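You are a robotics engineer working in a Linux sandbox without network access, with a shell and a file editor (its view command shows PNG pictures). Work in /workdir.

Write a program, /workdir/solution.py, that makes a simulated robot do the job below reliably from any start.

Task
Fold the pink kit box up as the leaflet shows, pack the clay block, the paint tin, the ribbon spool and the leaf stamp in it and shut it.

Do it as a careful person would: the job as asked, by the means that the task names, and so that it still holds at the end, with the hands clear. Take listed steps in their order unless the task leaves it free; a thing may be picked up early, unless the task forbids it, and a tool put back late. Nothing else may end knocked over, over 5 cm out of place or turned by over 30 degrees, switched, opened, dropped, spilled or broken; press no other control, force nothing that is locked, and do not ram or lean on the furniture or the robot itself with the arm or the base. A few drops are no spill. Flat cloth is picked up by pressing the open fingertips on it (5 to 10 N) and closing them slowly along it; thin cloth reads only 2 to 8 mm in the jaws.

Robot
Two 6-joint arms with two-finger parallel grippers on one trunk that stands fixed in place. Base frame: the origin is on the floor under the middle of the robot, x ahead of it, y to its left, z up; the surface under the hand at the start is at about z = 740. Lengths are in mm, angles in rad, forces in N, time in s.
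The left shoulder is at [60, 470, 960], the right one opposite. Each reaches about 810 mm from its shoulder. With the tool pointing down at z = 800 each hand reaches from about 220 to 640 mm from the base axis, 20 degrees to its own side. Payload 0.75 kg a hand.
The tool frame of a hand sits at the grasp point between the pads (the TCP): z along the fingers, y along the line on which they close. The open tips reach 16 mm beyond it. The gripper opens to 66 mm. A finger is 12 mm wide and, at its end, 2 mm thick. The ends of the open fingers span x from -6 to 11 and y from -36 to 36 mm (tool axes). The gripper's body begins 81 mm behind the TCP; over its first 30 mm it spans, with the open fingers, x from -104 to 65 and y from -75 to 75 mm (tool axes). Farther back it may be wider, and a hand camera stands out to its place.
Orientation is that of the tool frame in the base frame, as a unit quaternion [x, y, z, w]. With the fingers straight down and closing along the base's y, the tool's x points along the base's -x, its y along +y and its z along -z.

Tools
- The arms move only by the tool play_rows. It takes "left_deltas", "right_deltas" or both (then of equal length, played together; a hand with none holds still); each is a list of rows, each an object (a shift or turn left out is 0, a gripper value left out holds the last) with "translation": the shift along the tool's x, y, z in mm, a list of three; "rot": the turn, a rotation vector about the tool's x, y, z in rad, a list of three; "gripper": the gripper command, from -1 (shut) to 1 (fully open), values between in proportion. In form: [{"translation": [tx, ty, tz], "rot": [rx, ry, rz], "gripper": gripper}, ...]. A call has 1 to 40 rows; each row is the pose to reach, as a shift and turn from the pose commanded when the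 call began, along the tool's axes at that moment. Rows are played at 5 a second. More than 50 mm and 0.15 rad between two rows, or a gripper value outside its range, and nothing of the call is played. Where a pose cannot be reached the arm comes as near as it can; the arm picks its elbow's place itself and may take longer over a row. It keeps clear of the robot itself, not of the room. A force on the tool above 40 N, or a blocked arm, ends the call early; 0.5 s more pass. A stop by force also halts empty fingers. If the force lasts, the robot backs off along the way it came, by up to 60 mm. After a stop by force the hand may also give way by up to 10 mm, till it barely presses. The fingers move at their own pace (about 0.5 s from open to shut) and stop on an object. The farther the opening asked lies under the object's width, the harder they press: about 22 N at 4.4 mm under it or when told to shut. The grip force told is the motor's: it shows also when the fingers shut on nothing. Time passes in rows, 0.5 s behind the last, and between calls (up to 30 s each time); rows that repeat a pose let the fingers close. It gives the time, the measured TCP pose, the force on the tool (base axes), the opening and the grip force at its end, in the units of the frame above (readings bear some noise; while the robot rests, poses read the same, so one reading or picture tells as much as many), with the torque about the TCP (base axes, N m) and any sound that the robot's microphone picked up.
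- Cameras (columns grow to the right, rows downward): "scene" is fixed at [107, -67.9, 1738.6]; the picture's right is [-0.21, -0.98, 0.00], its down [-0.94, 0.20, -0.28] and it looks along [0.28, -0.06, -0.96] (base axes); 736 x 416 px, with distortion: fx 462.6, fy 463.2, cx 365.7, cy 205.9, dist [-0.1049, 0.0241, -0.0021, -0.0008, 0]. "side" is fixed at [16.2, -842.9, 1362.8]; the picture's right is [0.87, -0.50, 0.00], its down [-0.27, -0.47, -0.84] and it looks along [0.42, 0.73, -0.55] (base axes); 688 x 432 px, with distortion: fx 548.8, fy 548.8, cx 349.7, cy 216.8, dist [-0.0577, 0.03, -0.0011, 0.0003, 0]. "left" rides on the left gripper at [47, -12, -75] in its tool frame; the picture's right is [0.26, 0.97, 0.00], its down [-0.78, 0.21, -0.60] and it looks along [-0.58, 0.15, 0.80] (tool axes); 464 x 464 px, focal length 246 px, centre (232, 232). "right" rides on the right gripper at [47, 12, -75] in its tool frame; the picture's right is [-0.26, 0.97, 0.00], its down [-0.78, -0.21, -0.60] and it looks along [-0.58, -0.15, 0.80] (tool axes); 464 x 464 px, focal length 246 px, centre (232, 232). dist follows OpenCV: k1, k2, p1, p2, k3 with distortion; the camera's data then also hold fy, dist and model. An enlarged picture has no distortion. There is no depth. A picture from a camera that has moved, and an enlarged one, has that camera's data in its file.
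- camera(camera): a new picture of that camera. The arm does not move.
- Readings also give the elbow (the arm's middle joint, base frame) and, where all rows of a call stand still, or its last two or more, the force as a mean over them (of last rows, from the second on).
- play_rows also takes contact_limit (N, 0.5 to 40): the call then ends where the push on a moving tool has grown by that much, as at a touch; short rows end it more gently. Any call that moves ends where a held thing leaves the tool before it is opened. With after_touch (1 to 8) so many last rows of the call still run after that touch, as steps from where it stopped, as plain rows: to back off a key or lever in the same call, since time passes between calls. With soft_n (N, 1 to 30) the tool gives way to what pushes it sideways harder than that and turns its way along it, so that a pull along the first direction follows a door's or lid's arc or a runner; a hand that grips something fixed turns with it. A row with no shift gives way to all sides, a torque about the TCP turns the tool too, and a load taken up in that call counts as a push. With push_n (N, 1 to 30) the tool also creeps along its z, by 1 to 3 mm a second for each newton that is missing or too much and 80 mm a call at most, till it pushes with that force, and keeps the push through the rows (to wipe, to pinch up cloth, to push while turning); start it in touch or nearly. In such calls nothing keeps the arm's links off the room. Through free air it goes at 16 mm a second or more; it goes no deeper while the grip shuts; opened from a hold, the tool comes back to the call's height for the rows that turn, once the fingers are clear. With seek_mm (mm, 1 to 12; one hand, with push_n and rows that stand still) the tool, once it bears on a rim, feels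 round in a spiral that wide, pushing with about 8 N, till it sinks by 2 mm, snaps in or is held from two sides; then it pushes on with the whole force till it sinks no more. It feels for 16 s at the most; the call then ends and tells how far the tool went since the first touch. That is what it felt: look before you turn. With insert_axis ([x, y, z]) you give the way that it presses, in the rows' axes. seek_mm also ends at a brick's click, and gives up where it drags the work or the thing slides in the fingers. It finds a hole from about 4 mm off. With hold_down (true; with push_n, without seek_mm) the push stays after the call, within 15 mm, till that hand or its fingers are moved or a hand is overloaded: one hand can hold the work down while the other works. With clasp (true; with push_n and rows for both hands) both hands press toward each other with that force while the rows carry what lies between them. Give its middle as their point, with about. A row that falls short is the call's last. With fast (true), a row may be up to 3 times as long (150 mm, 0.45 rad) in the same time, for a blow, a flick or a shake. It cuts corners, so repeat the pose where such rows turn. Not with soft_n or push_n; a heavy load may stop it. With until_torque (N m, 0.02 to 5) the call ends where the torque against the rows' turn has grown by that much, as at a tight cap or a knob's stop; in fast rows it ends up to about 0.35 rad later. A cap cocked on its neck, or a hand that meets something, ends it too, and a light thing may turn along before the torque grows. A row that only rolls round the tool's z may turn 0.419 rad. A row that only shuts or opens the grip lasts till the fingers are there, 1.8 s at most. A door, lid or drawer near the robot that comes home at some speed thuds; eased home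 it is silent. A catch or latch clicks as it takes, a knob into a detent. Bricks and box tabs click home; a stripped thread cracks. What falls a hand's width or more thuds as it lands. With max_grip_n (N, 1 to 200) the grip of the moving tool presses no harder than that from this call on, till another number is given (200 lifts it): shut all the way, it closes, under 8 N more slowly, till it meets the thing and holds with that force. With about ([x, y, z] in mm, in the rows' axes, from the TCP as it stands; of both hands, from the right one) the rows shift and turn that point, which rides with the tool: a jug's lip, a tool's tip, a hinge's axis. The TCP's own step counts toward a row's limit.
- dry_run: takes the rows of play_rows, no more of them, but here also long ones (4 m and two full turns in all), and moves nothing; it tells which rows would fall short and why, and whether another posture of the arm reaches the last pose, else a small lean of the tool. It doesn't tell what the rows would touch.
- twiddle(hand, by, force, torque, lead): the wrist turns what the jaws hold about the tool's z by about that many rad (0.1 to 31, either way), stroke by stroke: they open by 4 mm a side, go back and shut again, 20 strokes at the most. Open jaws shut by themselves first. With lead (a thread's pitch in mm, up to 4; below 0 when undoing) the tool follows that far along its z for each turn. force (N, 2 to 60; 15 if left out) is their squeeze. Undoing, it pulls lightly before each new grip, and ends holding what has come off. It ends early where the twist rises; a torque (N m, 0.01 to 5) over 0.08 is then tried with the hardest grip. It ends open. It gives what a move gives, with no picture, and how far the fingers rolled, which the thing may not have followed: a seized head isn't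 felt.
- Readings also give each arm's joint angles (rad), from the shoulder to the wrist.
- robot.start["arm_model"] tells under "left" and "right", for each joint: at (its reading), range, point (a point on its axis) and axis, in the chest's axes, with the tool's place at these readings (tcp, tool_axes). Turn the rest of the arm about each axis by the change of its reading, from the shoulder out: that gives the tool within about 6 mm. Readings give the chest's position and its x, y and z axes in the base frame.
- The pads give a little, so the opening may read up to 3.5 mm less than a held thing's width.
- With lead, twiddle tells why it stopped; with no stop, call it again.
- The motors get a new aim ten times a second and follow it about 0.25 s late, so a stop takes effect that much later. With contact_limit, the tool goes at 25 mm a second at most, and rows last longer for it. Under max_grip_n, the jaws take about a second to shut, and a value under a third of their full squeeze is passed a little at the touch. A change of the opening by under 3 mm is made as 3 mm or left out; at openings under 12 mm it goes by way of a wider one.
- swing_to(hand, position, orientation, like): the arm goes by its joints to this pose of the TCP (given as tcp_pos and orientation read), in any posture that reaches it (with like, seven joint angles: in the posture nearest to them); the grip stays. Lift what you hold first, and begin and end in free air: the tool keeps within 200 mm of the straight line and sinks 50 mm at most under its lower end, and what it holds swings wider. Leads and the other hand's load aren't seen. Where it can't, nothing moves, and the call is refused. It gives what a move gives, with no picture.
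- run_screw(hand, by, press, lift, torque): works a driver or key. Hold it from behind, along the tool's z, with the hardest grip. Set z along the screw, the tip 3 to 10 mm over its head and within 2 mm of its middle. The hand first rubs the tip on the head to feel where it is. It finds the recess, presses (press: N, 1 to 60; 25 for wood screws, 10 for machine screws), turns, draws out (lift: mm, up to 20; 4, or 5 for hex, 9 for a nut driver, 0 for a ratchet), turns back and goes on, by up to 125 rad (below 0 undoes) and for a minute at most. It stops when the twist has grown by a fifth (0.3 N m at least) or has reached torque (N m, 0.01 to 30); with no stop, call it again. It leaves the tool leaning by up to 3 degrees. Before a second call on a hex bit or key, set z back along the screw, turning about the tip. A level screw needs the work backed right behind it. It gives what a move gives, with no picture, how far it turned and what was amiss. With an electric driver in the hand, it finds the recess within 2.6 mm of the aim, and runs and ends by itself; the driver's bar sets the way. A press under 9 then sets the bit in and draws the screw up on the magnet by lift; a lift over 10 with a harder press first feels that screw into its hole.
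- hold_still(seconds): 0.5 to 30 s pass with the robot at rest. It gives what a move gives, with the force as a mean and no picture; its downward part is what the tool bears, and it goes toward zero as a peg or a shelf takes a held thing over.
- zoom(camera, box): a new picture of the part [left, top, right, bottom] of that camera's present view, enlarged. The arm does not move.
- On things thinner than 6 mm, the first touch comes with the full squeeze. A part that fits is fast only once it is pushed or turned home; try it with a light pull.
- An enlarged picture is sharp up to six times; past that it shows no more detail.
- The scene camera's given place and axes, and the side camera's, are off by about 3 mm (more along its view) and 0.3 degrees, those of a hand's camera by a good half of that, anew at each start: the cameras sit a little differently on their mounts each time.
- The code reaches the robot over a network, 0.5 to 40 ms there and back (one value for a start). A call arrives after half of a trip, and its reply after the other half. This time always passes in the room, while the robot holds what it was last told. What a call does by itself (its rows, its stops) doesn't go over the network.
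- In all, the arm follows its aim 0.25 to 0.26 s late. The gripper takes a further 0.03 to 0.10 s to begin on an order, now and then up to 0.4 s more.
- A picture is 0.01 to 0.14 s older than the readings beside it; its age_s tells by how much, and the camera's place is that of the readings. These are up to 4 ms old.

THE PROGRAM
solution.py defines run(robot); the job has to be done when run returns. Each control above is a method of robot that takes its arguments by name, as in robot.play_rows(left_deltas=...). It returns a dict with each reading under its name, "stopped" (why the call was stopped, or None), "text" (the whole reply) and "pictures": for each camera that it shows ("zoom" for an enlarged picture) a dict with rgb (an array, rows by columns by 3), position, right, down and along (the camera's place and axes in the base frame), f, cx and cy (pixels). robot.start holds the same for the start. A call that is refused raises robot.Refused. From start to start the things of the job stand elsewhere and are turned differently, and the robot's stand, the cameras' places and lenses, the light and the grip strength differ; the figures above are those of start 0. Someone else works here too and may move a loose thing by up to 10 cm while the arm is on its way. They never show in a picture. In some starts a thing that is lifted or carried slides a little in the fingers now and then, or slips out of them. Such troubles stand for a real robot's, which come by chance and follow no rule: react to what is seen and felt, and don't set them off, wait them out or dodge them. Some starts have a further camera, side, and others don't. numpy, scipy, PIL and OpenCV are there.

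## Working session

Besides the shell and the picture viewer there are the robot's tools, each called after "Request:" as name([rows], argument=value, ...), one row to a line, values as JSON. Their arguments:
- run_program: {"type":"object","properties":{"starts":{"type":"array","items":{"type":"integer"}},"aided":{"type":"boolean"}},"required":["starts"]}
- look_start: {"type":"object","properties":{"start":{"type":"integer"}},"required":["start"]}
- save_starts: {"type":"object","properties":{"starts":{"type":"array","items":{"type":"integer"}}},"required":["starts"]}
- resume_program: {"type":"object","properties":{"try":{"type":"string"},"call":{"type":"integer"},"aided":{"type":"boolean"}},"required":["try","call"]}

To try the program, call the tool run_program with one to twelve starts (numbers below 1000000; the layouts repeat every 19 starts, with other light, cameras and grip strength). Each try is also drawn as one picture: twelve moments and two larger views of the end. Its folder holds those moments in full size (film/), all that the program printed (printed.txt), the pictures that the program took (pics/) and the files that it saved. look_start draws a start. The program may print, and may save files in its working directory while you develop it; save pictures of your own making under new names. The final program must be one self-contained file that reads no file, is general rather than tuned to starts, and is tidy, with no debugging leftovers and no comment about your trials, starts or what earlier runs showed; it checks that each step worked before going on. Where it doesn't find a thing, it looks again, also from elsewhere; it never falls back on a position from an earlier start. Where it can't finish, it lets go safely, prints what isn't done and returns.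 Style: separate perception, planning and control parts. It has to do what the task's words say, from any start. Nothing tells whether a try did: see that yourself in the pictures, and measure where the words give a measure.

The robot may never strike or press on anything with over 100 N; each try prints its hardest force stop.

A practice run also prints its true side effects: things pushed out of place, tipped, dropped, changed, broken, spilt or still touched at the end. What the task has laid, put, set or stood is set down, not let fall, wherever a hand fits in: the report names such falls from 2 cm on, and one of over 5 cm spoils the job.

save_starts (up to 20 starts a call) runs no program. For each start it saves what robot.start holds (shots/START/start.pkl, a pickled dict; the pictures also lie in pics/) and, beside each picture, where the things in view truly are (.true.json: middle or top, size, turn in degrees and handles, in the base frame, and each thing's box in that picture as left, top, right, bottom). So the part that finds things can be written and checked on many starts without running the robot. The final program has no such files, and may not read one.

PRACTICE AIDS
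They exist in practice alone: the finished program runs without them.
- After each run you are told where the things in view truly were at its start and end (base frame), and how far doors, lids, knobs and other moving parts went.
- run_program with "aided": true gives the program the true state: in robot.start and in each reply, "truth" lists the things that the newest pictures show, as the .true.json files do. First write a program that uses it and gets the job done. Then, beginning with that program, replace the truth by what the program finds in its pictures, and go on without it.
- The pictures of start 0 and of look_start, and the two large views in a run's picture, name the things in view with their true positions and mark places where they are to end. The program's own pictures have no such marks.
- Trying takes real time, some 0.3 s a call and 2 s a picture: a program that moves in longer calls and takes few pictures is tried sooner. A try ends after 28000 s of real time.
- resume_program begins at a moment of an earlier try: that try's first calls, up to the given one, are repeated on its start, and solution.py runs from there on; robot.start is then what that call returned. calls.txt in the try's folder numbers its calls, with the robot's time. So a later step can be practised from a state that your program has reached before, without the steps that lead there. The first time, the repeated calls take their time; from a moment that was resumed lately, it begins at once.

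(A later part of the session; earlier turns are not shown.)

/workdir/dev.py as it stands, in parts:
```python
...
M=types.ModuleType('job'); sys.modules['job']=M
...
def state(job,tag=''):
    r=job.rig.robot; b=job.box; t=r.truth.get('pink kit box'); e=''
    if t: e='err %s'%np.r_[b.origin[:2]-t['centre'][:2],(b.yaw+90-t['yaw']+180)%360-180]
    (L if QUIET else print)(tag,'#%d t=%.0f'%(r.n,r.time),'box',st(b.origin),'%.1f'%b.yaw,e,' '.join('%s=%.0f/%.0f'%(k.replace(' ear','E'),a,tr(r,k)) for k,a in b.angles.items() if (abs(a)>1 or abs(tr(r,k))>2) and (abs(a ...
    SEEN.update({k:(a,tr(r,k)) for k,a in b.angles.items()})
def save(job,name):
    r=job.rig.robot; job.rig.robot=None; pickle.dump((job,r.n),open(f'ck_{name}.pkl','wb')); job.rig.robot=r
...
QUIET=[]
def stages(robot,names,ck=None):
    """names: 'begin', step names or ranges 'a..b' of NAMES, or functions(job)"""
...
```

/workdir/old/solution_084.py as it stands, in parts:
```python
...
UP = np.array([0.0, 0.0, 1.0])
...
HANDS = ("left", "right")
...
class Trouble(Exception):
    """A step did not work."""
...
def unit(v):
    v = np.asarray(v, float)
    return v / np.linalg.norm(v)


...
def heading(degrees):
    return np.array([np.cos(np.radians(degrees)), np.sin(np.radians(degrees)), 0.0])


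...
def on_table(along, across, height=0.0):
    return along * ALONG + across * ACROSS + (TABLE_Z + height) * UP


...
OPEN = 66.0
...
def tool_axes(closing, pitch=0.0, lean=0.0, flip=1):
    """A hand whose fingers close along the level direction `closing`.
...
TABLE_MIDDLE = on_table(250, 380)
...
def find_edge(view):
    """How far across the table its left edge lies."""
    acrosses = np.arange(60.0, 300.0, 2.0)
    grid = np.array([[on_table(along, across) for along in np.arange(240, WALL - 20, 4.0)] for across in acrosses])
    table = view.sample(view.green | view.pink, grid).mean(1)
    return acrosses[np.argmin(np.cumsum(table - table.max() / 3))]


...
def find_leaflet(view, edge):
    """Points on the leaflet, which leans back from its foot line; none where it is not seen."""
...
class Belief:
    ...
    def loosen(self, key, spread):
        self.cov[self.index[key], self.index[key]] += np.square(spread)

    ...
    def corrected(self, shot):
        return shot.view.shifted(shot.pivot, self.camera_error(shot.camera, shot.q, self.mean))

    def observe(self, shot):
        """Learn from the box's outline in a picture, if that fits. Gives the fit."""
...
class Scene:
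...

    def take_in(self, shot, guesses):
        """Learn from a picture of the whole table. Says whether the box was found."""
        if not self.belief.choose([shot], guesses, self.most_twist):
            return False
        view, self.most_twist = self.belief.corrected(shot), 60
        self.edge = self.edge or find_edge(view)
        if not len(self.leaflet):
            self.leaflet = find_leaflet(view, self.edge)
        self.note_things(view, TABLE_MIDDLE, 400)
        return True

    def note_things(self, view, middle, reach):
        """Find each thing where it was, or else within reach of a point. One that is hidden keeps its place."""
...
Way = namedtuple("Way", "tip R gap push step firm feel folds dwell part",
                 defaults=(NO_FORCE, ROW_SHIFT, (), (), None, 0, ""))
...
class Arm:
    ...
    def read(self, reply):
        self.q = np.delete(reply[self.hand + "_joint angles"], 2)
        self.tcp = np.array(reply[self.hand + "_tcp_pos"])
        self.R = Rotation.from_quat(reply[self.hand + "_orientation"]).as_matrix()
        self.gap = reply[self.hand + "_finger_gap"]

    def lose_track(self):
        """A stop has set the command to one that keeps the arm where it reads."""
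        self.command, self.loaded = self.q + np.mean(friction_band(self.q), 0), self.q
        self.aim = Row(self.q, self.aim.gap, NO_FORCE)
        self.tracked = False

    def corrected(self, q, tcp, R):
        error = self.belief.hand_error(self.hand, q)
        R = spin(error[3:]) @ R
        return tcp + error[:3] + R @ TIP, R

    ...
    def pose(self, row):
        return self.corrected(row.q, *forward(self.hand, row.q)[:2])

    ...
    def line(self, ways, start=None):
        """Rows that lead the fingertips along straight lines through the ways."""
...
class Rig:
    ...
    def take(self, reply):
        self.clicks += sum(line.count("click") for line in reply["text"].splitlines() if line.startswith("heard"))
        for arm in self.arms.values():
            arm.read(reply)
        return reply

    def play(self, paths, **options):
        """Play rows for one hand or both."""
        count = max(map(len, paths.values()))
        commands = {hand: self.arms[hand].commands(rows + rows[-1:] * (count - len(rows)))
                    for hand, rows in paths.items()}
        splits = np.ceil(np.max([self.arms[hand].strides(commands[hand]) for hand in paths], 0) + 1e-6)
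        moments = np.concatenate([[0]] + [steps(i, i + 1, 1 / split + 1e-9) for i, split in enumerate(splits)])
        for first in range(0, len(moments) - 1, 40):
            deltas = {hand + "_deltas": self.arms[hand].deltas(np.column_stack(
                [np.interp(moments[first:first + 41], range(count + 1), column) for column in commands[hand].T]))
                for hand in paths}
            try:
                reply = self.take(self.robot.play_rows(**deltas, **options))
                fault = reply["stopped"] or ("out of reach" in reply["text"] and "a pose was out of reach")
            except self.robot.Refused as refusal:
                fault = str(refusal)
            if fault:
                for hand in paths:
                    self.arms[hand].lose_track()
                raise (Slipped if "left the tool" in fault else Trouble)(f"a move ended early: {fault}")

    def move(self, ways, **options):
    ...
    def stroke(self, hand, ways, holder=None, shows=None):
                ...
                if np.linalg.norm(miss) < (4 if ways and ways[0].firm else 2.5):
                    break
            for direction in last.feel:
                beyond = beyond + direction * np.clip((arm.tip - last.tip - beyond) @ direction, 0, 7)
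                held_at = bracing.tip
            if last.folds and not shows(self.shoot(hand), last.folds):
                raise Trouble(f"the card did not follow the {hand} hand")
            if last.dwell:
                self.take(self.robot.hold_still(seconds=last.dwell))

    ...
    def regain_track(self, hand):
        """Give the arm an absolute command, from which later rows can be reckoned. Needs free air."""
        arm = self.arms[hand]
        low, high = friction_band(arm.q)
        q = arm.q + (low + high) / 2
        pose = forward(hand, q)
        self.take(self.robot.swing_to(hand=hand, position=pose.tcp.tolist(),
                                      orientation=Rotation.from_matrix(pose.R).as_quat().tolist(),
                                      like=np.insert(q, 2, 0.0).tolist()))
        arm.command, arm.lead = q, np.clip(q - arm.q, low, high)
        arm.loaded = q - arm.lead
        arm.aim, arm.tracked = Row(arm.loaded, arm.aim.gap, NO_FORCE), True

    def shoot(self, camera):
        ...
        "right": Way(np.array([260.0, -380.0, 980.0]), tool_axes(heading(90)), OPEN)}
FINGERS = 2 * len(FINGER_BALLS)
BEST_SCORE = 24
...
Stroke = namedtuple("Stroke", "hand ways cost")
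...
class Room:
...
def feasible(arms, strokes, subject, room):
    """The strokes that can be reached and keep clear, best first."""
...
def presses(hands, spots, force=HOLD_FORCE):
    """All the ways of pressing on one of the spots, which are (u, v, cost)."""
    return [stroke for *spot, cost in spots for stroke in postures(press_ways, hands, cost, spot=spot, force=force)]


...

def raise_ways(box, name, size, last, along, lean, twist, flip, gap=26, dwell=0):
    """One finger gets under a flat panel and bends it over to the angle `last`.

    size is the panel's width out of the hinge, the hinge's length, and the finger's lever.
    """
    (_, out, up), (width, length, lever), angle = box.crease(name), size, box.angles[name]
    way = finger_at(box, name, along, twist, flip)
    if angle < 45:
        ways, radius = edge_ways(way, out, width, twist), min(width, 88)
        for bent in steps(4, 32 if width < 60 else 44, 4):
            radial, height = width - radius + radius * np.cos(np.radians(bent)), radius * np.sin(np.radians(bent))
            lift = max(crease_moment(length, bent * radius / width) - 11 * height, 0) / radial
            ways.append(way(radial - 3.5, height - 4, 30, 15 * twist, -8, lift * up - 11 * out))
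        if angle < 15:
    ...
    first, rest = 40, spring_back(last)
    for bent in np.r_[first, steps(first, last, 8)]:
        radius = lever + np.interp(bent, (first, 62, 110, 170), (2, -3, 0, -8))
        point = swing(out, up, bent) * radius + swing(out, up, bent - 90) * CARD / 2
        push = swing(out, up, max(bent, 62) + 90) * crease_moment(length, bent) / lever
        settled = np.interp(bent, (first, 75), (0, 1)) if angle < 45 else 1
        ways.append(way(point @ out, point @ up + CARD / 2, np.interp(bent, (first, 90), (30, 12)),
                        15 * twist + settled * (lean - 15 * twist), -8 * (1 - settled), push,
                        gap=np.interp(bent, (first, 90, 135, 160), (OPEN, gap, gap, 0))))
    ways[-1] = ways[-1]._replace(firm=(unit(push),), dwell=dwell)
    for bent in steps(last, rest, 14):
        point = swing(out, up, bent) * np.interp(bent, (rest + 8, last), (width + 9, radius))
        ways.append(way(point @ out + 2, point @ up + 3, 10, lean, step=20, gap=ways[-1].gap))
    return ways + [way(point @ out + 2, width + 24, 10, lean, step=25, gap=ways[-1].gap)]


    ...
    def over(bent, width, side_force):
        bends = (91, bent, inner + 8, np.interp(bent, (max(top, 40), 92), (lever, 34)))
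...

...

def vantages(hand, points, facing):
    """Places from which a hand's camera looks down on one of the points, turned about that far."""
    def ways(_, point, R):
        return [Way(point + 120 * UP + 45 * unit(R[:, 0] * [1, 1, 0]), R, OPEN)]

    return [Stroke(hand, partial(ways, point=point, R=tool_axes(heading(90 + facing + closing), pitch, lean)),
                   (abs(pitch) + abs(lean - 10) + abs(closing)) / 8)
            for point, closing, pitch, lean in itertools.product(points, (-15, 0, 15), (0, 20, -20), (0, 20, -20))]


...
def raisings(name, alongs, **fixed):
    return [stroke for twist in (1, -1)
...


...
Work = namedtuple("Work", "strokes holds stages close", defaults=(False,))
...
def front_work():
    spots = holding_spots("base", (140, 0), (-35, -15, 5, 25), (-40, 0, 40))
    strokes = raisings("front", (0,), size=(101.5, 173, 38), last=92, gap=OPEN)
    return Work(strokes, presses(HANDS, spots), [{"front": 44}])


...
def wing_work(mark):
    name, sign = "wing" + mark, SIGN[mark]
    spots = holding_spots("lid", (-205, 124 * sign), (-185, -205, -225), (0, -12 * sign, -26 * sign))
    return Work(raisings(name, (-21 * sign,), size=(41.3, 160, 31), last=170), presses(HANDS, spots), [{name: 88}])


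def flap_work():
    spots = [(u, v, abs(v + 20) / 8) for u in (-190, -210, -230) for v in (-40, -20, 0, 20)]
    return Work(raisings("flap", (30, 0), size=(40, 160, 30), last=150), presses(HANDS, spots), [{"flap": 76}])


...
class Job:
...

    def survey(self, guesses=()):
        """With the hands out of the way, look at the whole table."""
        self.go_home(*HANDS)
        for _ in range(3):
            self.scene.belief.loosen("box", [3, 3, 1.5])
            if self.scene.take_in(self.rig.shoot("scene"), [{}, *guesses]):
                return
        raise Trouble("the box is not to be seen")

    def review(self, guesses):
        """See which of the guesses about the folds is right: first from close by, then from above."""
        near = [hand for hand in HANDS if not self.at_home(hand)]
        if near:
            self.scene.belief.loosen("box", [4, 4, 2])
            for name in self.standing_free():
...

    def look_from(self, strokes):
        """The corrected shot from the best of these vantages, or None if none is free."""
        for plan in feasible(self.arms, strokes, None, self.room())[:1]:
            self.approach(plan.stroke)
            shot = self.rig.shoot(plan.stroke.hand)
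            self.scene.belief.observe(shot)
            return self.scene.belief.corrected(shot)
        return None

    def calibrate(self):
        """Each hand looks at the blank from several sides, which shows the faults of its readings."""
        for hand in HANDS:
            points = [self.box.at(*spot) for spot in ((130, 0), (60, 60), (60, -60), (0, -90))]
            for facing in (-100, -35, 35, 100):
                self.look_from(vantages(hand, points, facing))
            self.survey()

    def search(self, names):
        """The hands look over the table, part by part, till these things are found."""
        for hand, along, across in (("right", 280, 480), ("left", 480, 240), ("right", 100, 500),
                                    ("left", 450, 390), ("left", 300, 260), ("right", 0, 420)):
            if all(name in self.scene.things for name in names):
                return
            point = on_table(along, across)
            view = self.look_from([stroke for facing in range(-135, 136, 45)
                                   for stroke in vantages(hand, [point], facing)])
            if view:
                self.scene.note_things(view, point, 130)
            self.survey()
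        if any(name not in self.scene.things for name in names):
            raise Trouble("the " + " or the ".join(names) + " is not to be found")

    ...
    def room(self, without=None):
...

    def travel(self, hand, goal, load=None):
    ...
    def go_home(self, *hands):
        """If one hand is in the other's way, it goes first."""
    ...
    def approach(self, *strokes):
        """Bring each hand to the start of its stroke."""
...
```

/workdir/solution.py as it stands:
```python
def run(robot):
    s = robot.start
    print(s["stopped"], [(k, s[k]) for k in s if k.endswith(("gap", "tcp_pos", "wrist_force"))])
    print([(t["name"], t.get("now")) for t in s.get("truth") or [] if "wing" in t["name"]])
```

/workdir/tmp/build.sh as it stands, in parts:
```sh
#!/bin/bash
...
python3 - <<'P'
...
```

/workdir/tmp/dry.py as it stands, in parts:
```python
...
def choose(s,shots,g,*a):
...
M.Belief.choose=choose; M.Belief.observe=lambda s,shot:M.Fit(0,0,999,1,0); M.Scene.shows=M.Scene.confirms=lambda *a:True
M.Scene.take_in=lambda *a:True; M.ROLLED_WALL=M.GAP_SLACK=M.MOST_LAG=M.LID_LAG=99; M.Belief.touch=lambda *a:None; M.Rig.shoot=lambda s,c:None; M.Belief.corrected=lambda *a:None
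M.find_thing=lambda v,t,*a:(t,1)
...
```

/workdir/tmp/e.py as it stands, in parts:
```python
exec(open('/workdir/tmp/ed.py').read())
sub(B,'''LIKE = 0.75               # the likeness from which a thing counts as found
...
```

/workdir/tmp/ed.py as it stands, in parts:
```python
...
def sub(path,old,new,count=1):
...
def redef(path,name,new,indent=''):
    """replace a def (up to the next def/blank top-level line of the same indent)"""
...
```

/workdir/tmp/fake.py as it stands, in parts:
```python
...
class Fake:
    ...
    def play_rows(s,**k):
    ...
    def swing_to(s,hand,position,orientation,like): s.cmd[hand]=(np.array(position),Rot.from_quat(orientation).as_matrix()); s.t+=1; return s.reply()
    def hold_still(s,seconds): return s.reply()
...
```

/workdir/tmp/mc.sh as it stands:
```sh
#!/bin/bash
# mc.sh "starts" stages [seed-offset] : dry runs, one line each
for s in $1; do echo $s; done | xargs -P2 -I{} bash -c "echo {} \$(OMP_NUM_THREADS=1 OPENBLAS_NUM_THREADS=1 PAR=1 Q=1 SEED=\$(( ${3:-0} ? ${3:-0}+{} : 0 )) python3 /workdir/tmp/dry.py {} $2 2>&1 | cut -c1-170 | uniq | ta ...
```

Request:
resume_program(try="084_start150", call=293, aided=true)

```text
start 150: the program ran to its end; ended at 745 s after 0 calls; force stops 1, the hardest at 40 N; side effects: kit box lid is still touched; kit box right dust is still touched; picture: runs/085_start150/film.png
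truly, at the start (base frame, mm): pink kit box middle [326.0, -152.0, 741.0], turned 142.0 degrees; clay block middle [421.0, 78.0, 749.0], turned -35.0 degrees; pink kit box inside top [325.0, -153.0, 743.0], turned 142.0 degrees; paint tin middle [561.0, 27.0, 749.0], turned -145.0 degrees; ribbon spool middle [585.0, -162.0, 749.0], turned -117.0 degrees; leaf stamp middle [570.0, -77.0, 749.0], turned -128.0 degrees; pink kit box right front ear middle [312.0, 9.0, 741.0], turned to -0.0 degrees (shut 90.0, open 0.0); pink kit box inner wall middle [431.0, -19.0, 741.0], turned to 0.0 degrees (shut 90.0, open 0.0); pink kit box wall top middle [415.0, -40.0, 741.0], turned to -0.0 degrees (shut 90.0, open 0.0); pink kit box front wall middle [398.0, -61.0, 741.0], turned to -0.0 degrees (shut 90.0, open 0.0); pink kit box left side middle [413.0, -221.0, 741.0], turned to 0.0 degrees (shut 90.0, open 0.0); leaflet middle [397.0, -459.0, 873.0], turned -134.0 degrees; pink kit box left back ear middle [341.0, -311.0, 741.0], turned to 0.0 degrees (shut 90.0, open 0.0); pink kit box back wall middle [254.0, -243.0, 741.0], turned to -0.0 degrees (shut 90.0, open 0.0); pink kit box right side middle [239.0, -83.0, 741.0], turned to 0.0 degrees (shut 90.0, open 0.0); pink kit box left front ear middle [485.0, -128.0, 741.0], turned to -0.0 degrees (shut 90.0, open 0.0)
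truly, at the end (base frame, mm): pink kit box middle [517.0, 59.0, 742.0], turned 136.0 degrees; clay block middle [553.0, 241.0, 749.0], turned -155.0 degrees; pink kit box inside top [515.0, 58.0, 744.0], turned 136.0 degrees; paint tin middle [612.0, 173.0, 749.0], turned -115.0 degrees; ribbon spool middle [585.0, -162.0, 749.0], turned -117.0 degrees; leaf stamp middle [643.0, -244.0, 749.0], turned 171.0 degrees; pink kit box right lid wing middle [311.0, -61.0, 745.0], turned to 168.6 degrees (shut 90.0, open 0.0); pink kit box lid middle [358.0, -103.0, 741.0], turned to 0.0 degrees (shut 90.0, open 0.0); pink kit box left lid wing middle [428.0, -176.0, 742.0], turned to 0.6 degrees (shut 90.0, open 0.0); pink kit box back wall middle [436.0, -24.0, 741.0], turned to 0.3 degrees (shut 90.0, open 0.0); pink kit box right back ear middle [413.0, 38.0, 766.0], turned to 92.7 degrees (shut 90.0, open 0.0); pink kit box lid flap middle [284.0, -179.0, 742.0], turned to 1.3 degrees (shut 90.0, open 0.0); pink kit box left back ear middle [499.0, -45.0, 766.0], turned to 93.2 degrees (shut 90.0, open 0.0); pink kit box right side middle [454.0, 119.0, 766.0], turned to 89.1 degrees (shut 90.0, open 0.0); pink kit box left side middle [579.0, -2.0, 766.0], turned to 89.1 degrees (shut 90.0, open 0.0); pink kit box right front ear middle [537.0, 162.0, 767.0], turned to 89.6 degrees (shut 90.0, open 0.0)
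truly, parts that move: pink kit box right front ear turns from 90 (shut) to 0 (open) degrees: -0 at the start, -0.1 to 91.7 on the way, 89.6 at the end; pink kit box inner wall turns from 90 (shut) to 0 (open) degrees: 0 at the start, 0 to 108.4 on the way, 89.8 at the end; pink kit box wall top turns from 90 (shut) to 0 (open) degrees: -0 at the start, -0 to 98.2 on the way, 89.4 at the end; pink kit box front wall turns from 90 (shut) to 0 (open) degrees: -0 at the start, -0.1 to 91.1 on the way, 89.4 at the end; pink kit box left side turns from 90 (shut) to 0 (open) degrees: 0 at the start, 0 to 135.6 on the way, 89.1 at the end; pink kit box left back ear turns from 90 (shut) to 0 (open) degrees: 0 at the start, -2.8 to 172 on the way, 93.2 at the end; pink kit box back wall turns from 90 (shut) to 0 (open) degrees: -0 at the start, -0.3 to 82.7 on the way, 0.3 at the end; pink kit box right side turns from 90 (shut) to 0 (open) degrees: 0 at the start, 0 to 131.5 on the way, 89.1 at the end
stopped in row 19 (right hand): the force on the tool passed its limit at 40 N (the readings are from after the stop); the commanded pose is now the measured one [('left_tcp_pos', [335.8, -47.2, 768.7]), ('left_wrist_force', [-3.7, 4.3, 1.2]), ('left_finger_gap', 0.0), ('right_tcp_pos', [379.5, -138.2, 752.4]), ('right_wrist_force', [-2.7, -2.3, 5.9]), ('right_finger_gap', 0.0)]
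[('pink kit box left lid wing', 0.6)]
```

```bash
cd /workdir && ls runs/085_start150 runs/085_start150/film; python3 -c "
from PIL import Image
im=Image.open('runs/085_start150/film.png'); print(im.size)
a=[Image.open('runs/084_start150/pics/'+n+'.png').convert('RGB') for n in ('331_left','335_left','336_right')]
o=Image.new('RGB',(464*3,464))
for i,x in enumerate(a): o.paste(x,(464*i,0))
o.save('tmp/a.png')"
```

```text
runs/085_start150:
calls.txt
film
film.png
printed.txt
solution.py

runs/085_start150/film:
00_0s.png
01_27s.png
02_57s.png
03_84s.png
04_109s.png
05_142s.png
06_216s.png
07_295s.png
08_388s.png
09_491s.png
10_612s.png
11_745s.png
(1280, 1000)
```

View /workdir/runs/085_start150/film.png

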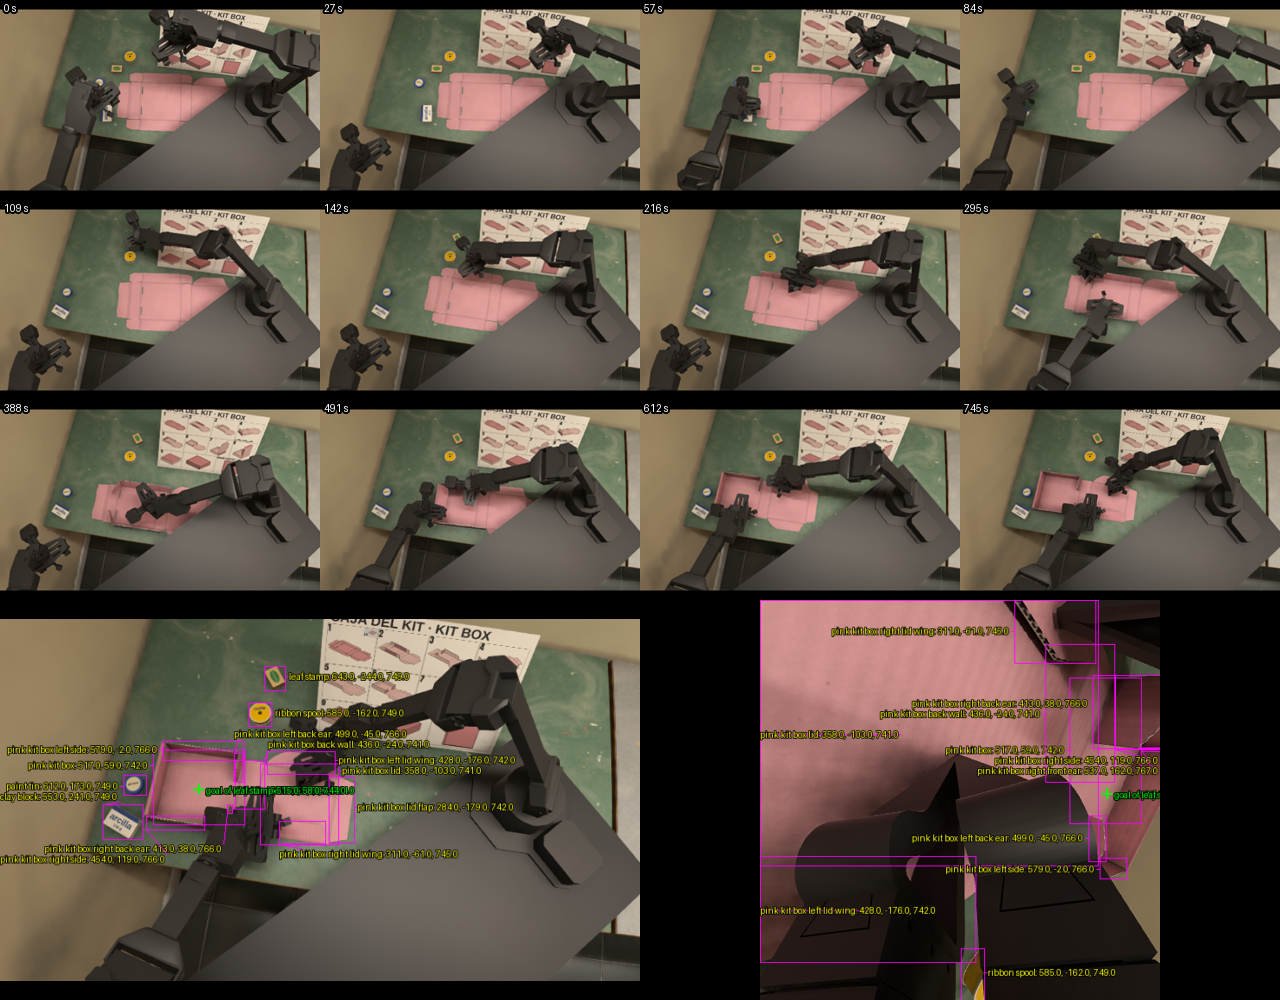

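Request:
resume_program(try="084_start152", call=278, aided=true)

```text
start 152: the program ran to its end; ended at 706 s after 0 calls; force stops 0; side effects: kit box lid is still touched; kit box right dust is still touched; picture: runs/086_start152/film.png
truly, at the start (base frame, mm): pink kit box middle [307.0, -155.0, 741.0], turned 125.0 degrees; clay block middle [428.0, 95.0, 749.0], turned -58.0 degrees; pink kit box inside top [306.0, -156.0, 743.0], turned 125.0 degrees; paint tin middle [523.0, 59.0, 749.0], turned -125.0 degrees; ribbon spool middle [555.0, -169.0, 749.0], turned -138.0 degrees; leaf stamp middle [591.0, -82.0, 749.0], turned -108.0 degrees; leaflet middle [588.0, -376.0, 873.0], turned -126.0 degrees; pink kit box left side middle [371.0, -245.0, 741.0], turned to 0.0 degrees (shut 90.0, open 0.0); pink kit box left back ear middle [277.0, -312.0, 741.0], turned to 0.0 degrees (shut 90.0, open 0.0); pink kit box right front ear middle [339.0, 3.0, 741.0], turned to -0.0 degrees (shut 90.0, open 0.0); pink kit box left front ear middle [467.0, -177.0, 741.0], turned to -0.0 degrees (shut 90.0, open 0.0); pink kit box inner wall middle [446.0, -56.0, 741.0], turned to 0.0 degrees (shut 90.0, open 0.0); pink kit box wall top middle [424.0, -72.0, 741.0], turned to -0.0 degrees (shut 90.0, open 0.0); pink kit box front wall middle [402.0, -88.0, 741.0], turned to -0.0 degrees (shut 90.0, open 0.0); pink kit box right side middle [243.0, -65.0, 741.0], turned to 0.0 degrees (shut 90.0, open 0.0); pink kit box back wall middle [213.0, -222.0, 741.0], turned to -0.0 degrees (shut 90.0, open 0.0)
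truly, at the end (base frame, mm): pink kit box middle [520.0, 59.0, 743.0], turned 136.0 degrees; clay block middle [544.0, 246.0, 749.0], turned -177.0 degrees; pink kit box inside top [519.0, 57.0, 744.0], turned 136.0 degrees; paint tin middle [583.0, 177.0, 749.0], turned -64.0 degrees; ribbon spool middle [555.0, -169.0, 749.0], turned -138.0 degrees; leaf stamp middle [591.0, -82.0, 749.0], turned -108.0 degrees; pink kit box lid middle [362.0, -104.0, 741.0], turned to 0.1 degrees (shut 90.0, open 0.0); pink kit box right lid wing middle [313.0, -61.0, 749.0], turned to 154.5 degrees (shut 90.0, open 0.0); pink kit box left lid wing middle [432.0, -176.0, 742.0], turned to 0.3 degrees (shut 90.0, open 0.0); pink kit box back wall middle [439.0, -24.0, 741.0], turned to 0.8 degrees (shut 90.0, open 0.0); pink kit box lid flap middle [288.0, -180.0, 742.0], turned to 1.3 degrees (shut 90.0, open 0.0); pink kit box right back ear middle [416.0, 38.0, 766.0], turned to 92.7 degrees (shut 90.0, open 0.0); pink kit box left back ear middle [502.0, -46.0, 766.0], turned to 93.0 degrees (shut 90.0, open 0.0); pink kit box right side middle [457.0, 119.0, 767.0], turned to 89.1 degrees (shut 90.0, open 0.0); pink kit box left side middle [582.0, -2.0, 767.0], turned to 89.1 degrees (shut 90.0, open 0.0); pink kit box right front ear middle [540.0, 162.0, 769.0], turned to 89.6 degrees (shut 90.0, open 0.0)
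truly, parts that move: pink kit box left side turns from 90 (shut) to 0 (open) degrees: 0 at the start, 0 to 140.2 on the way, 89.1 at the end; pink kit box left back ear turns from 90 (shut) to 0 (open) degrees: 0 at the start, -11.7 to 172 on the way, 93 at the end; pink kit box right front ear turns from 90 (shut) to 0 (open) degrees: -0 at the start, -0 to 90.7 on the way, 89.6 at the end; pink kit box left front ear turns from 90 (shut) to 0 (open) degrees: -0 at the start, -11.8 to 90.7 on the way, 89.6 at the end; pink kit box inner wall turns from 90 (shut) to 0 (open) degrees: 0 at the start, 0 to 108 on the way, 90.2 at the end; pink kit box wall top turns from 90 (shut) to 0 (open) degrees: -0 at the start, -0 to 98.3 on the way, 89 at the end; pink kit box front wall turns from 90 (shut) to 0 (open) degrees: -0 at the start, -0.1 to 90.7 on the way, 89.4 at the end; pink kit box right side turns from 90 (shut) to 0 (open) degrees: 0 at the start, 0 to 130.4 on the way, 89.1 at the end
None [('left_tcp_pos', [342.5, -44.9, 771.3]), ('left_wrist_force', [2.5, -2.2, 15.9]), ('left_finger_gap', 9.6), ('right_tcp_pos', [388.3, -134.7, 757.4]), ('right_wrist_force', [-1.3, -7.5, 25.0]), ('right_finger_gap', 0.0)]
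[('pink kit box left lid wing', 0.3)]
```

```bash
cd /workdir && cp old/solution_084.py solution.py
python3 - <<'E'
exec(open('/workdir/tmp/ed.py').read())
# wings: keep the second finger beyond the edge
sub(P,'twist, flip, gap=26, dwell=0):','twist, flip, gaps=(26, 26), dwell=0):')
sub(P,'''    size is the panel's width out of the hinge, the hinge's length, and the finger's lever.
''','''    size is the panel's width out of the hinge, the hinge's length, and the finger's lever.
    gaps are the hand's openings while the panel stands upright and once it is folded far over.
''')
sub(P,'gap=np.interp(bent, (first, 90, 135, 160), (OPEN, gap, gap, 0))))','gap=np.interp(bent, (first, 90, 135, 160), (OPEN, gaps[0], *gaps))))')
sub(P,'last=92, gap=OPEN)','last=92, gaps=(OPEN, OPEN))')
sub(P,'''    return Work(raisings(name, (-21 * sign,), size=(41.3, 160, 31), last=170), presses(HANDS, spots), [{name: 88}])''',
'''    strokes = raisings(name, (-21 * sign,), size=(41.3, 160, 31), last=170, gaps=(26, 30))
    return Work(strokes, presses(HANDS, spots), [{name: 88}])''')
sub(P,'''    return Work(raisings("flap", (30, 0), size=(40, 160, 30), last=150), presses(HANDS, spots), [{"flap": 76}])''',
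'''    strokes = raisings("flap", (30, 0), size=(40, 160, 30), last=150, gaps=(26, 0))
    return Work(strokes, presses(HANDS, spots), [{"flap": 76}])''')
sub(P,'''FINGERS = 2 * len''','''LOOKOUT = {"left": Way(on_table(380, 270, 190), tool_axes(heading(90)), OPEN),
           "right": Way(on_table(200, 340, 190), tool_axes(heading(90)), OPEN)}
FINGERS = 2 * len''')
# refusals
redef(C,'take','''
    def call(self, control, **arguments):
        """Use one of the robot's controls that move it or let time pass, and take in its readings."""
        try:
            reply = control(**arguments)
        except self.robot.Refused as refusal:
            raise Trouble(f"a move was refused: {refusal}") from refusal
        self.clicks += sum(line.count("click") for line in reply["text"].splitlines() if line.startswith("heard"))
        for arm in self.arms.values():
            arm.read(reply)
        return reply
''','    ')
sub(C,'''                reply = self.take(self.robot.play_rows(**deltas, **options))
                fault = reply["stopped"] or ("out of reach" in reply["text"] and "a pose was out of reach")
            except self.robot.Refused as refusal:
                fault = str(refusal)
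            if fault:
                for hand in paths:
                    self.arms[hand].lose_track()
                raise (Slipped if "left the tool" in fault else Trouble)(f"a move ended early: {fault}")
''','''                reply = self.call(self.robot.play_rows, **deltas, **options)
                fault = reply["stopped"] or ("out of reach" in reply["text"] and "a pose was out of reach")
                if fault:
                    raise (Slipped if "left the tool" in fault else Trouble)(f"a move ended early: {fault}")
            except Trouble:
                for hand in paths:
                    self.arms[hand].lose_track()
                raise
''')
sub(C,'self.take(self.robot.hold_still(seconds=last.dwell))','self.call(self.robot.hold_still, seconds=last.dwell)')
sub(C,'''        self.take(self.robot.swing_to(hand=hand, position=pose.tcp.tolist(),
                                      orientation=Rotation.from_matrix(pose.R).as_quat().tolist(),
                                      like=np.insert(q, 2, 0.0).tolist()))
''','''        self.call(self.robot.swing_to, hand=hand, position=pose.tcp.tolist(),
                  orientation=Rotation.from_matrix(pose.R).as_quat().tolist(), like=np.insert(q, 2, 0.0).tolist())
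''')
# the box, from elsewhere
sub(B,'''    def take_in(self, shot, guesses):
        """Learn from a picture of the whole table. Says whether the box was found."""
        if not self.belief.choose([shot], guesses, self.most_twist):
            return False
        view, self.most_twist = self.belief.corrected(shot), 60
        self.edge = self.edge or find_edge(view)
        if not len(self.leaflet):
            self.leaflet = find_leaflet(view, self.edge)
        self.note_things(view, TABLE_MIDDLE, 400)
        return True
''','''    def finds_box(self, shot, guesses):
        """Search a picture for the box, with its folds as they were or as in one of the guesses."""
        self.belief.loosen("box", [3, 3, 1.5])
        return self.belief.choose([shot], [{}, *guesses], self.most_twist)

    def take_in(self, shot):
        """Once the box is found, learn the rest from a picture of the whole table."""
        view, self.most_twist = self.belief.corrected(shot), 60
        self.edge = self.edge or find_edge(view)
        if not len(self.leaflet):
            self.leaflet = find_leaflet(view, self.edge)
        self.note_things(view, TABLE_MIDDLE, 400)
''')
redef(J,'survey','''
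    def survey(self, guesses=()):
        """With the hands out of the way, look at the whole table. If the box does not show, the hands look for it."""
        self.go_home(*HANDS)
        for camera in ("scene",) * 3 + HANDS:
            if camera in HANDS:
                self.travel(camera, LOOKOUT[camera])
            shot = self.rig.shoot(camera)
            self.go_home(*HANDS)
            if self.scene.finds_box(shot, guesses):
                self.scene.take_in(self.rig.shoot("scene") if camera in HANDS else shot)
                return
        raise Trouble("the box is not to be seen")
''','    ')
E
grep -n "\.take(\|take_in\|gap=" src/[4-6]*.py | grep -v "Way\|_replace" | head -20; bash tmp/build.sh; cp old/solution_084.py solution.py
sed -i 's/M.Scene.take_in=lambda \*a:True;/M.Scene.take_in=lambda *a:None;/' tmp/dry.py; cat tmp/fake.py | head -40
```

```text
src/4_control.py:223:    def lift_off(self, *hands, gap=None):
src/5_planning.py:208:    def way(radial, height, pitch, lean=0.0, yaw=0.0, push=NO_FORCE, step=6, gap=OPEN):
src/5_planning.py:255:                        gap=np.interp(bent, (first, 90, 135, 160), (OPEN, gaps[0], *gaps))))
src/5_planning.py:259:        ways.append(way(point @ out + 2, point @ up + 3, 10, lean, step=20, gap=ways[-1].gap))
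src/5_planning.py:260:    return ways + [way(point @ out + 2, width + 24, 10, lean, step=25, gap=ways[-1].gap)]
src/6_job.py:99:                self.scene.take_in(self.rig.shoot("scene") if camera in HANDS else shot)
src/6_job.py:208:                    self.rig.lift_off(arm.hand, gap=np.clip(arm.gap + 12, 28, OPEN))
src/6_job.py:333:        self.rig.lift_off(stroke.hand, gap=34)
src/6_job.py:376:        self.rig.lift_off(roll.hand, gap=30)
src/6_job.py:377:        self.rig.lift_off(prop.hand, gap=54)
unused ['run']
2428 lines; over 120: 0 max 120
"""kinematic stand-in for the robot: catches coding slips before a real try"""
import sys,pickle,json,glob,runpy,numpy as np
from scipy.spatial.transform import Rotation as Rot
G={}; exec(open('/workdir/src/1_geometry.py').read(),G)
class Fake:
    class Refused(Exception): pass
    def __init__(s,i):
        s.start=pickle.load(open(f'/workdir/shots/{i}/start.pkl','rb')); T={}
        for f in glob.glob(f'/workdir/shots/{i}/pics/*.true.json'):
            for t in json.load(open(f))['things']: T[t['name']]=t
        s.start['truth']=list(T.values()); s.t=0; s.calls=0
        s.cmd={h:(np.array(s.start[h+'_tcp_pos']),Rot.from_quat(s.start[h+'_orientation']).as_matrix()) for h in('left','right')}; s.gap={'left':66,'right':66}
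    def reply(s):
        r=dict(stopped=None,text='',time=s.t,truth=s.start['truth']); s.calls+=1
        for h,(P,R) in s.cmd.items():
            q=G['inverse'](h,P,R); q=q-np.array([0,-.025,-.006,0,0,0]); p=G['forward'](h,q)
            r.update({h+'_tcp_pos':p.tcp,h+'_orientation':Rot.from_matrix(p.R).as_quat(),h+'_joint angles':np.insert(q,2,0),h+'_finger_gap':s.gap[h],h+'_wrist_force':[0,0,0]})
        return r
    def play_rows(s,**k):
        for h in('left','right'):
            rows=k.get(h+'_deltas')
            if not rows: continue
            assert len(rows)<=40; P0,R0=prev=s.cmd[h]; n=len(rows)
            for r in rows:
                P=P0+R0@r['translation']; R=R0@Rot.from_rotvec(r['rot']).as_matrix()
                assert np.linalg.norm(P-prev[0])<50 and Rot.from_matrix(prev[1].T@R).magnitude()<.15,'step'
                prev=(P,R); s.gap[h]=(r['gripper']+1)*33 if 'max_grip_n' not in k else 48
            s.cmd[h]=prev
        s.t+=n*.2+.5; return s.reply()
    def swing_to(s,hand,position,orientation,like): s.cmd[hand]=(np.array(position),Rot.from_quat(orientation).as_matrix()); s.t+=1; return s.reply()
    def hold_still(s,seconds): return s.reply()
    def camera(s,camera): return dict(pictures={camera:s.start['pictures'][camera]},truth=s.start['truth'])
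    def zoom(s,camera,box): return dict(pictures={'zoom':s.start['pictures'][camera]},truth=s.start['truth'])
if __name__=='__main__':
    import os; os.chdir('/tmp'); f=Fake(int(sys.argv[1])); runpy.run_path('/workdir/solution.py')['run'](f); print('time',f.t,'calls',f.calls)
```

```bash
cd /workdir && python3 - <<'E'
exec(open('/workdir/tmp/ed.py').read())
sub(P,'''LOOKOUT = {"left": Way(on_table(380, 270, 190), tool_axes(heading(90)), OPEN),
           "right": Way(on_table(200, 340, 190), tool_axes(heading(90)), OPEN)}
''','''LOOKOUTS = {"left": [on_table(along, 270, 60) for along in (340, 280)],
            "right": [on_table(along, 330, 60) for along in (220, 160)]}
''')
redef(P,'vantages','''
def vantages(hand, points, facings=range(-135, 136, 45)):
    """Places from which a hand's camera looks down on one of the points, turned by about one of the facings."""
    def ways(_, point, R):
        return [Way(point + 120 * UP + 45 * unit(R[:, 0] * [1, 1, 0]), R, OPEN)]

    return [Stroke(hand, partial(ways, point=point, R=tool_axes(heading(90 + facing + closing), pitch, lean)),
                   (abs(pitch) + abs(lean - 10) + abs(closing)) / 8)
            for facing, point, closing, pitch, lean
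            in itertools.product(facings, points, (-15, 0, 15), (0, 20, -20), (0, 20, -20))]
''')
redef(J,'survey','''
    def survey(self, guesses=()):
        """With the hands out of the way, look at the whole table. If the box does not show, the hands look for it."""
        self.go_home(*HANDS)
        for camera in ("scene",) * 3 + HANDS:
            shot = self.shoot_from(vantages(camera, LOOKOUTS[camera])) if camera in HANDS else self.rig.shoot(camera)
            self.go_home(*HANDS)
            if shot and self.scene.finds_box(shot, guesses):
                self.scene.take_in(self.rig.shoot("scene") if camera in HANDS else shot)
                return
        raise Trouble("the box is not to be seen")
''','    ')
redef(J,'look_from','''
    def shoot_from(self, strokes):
        """A picture from the best of these vantages, or None if none is free."""
        for plan in feasible(self.arms, strokes, None, self.room())[:1]:
            self.approach(plan.stroke)
            return self.rig.shoot(plan.stroke.hand)
        return None
''','    ')
sub(J,'''                self.look_from(vantages(hand, points, facing))
''','''                if shot := self.shoot_from(vantages(hand, points, [facing])):
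                    self.scene.belief.observe(shot)
''')
sub(J,'''            view = self.look_from([stroke for facing in range(-135, 136, 45)
                                   for stroke in vantages(hand, [point], facing)])
            if view:
                self.scene.note_things(view, point, 130)
''','''            if shot := self.shoot_from(vantages(hand, [point])):
                self.scene.belief.observe(shot)
                self.scene.note_things(self.scene.belief.corrected(shot), point, 130)
''')
E
bash tmp/build.sh; cp old/solution_084.py solution.py
sed -i 's/M.Rig.shoot=lambda s,c:None/M.Rig.shoot=lambda s,c:c/' tmp/dry.py
time bash tmp/mc.sh "0 1 2 3 4 5 6 7" side-..flap 100
```

```text
unused ['run']
2425 lines; over 120: 0 max 120
0 finished|
1 finished|
2 finished|
3 finished|
4 finished|
5 finished|
6 finished|
7 finished|
real	3m37.773s
user	7m8.399s
sys	0m0.878s
```

```bash
cd /workdir && cat > tmp/blind.py <<'E'
exec(open('/workdir/dev.py').read())
QUIET.append(1)
N=[0,0]
sv=M.Job.survey; sh=M.Rig.shoot
def survey(job,*a):
    N[1]=3 if N[0]%11==0 else 0; N[0]+=1; blind=N[1]
    sv(job,*a)
    if blind: state(job,'BLIND survey %d'%N[0])
def shoot(rig,camera):
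    s=sh(rig,camera)
    if camera=='scene' and N[1]: N[1]-=1; s.view.pink[:]=False
    return s
M.Job.survey=survey; M.Rig.shoot=shoot
def run(robot):
    stages(robot,['begin','side-..flap'])
E
cp tmp/blind.py solution.py
```

```text
(no output)
```

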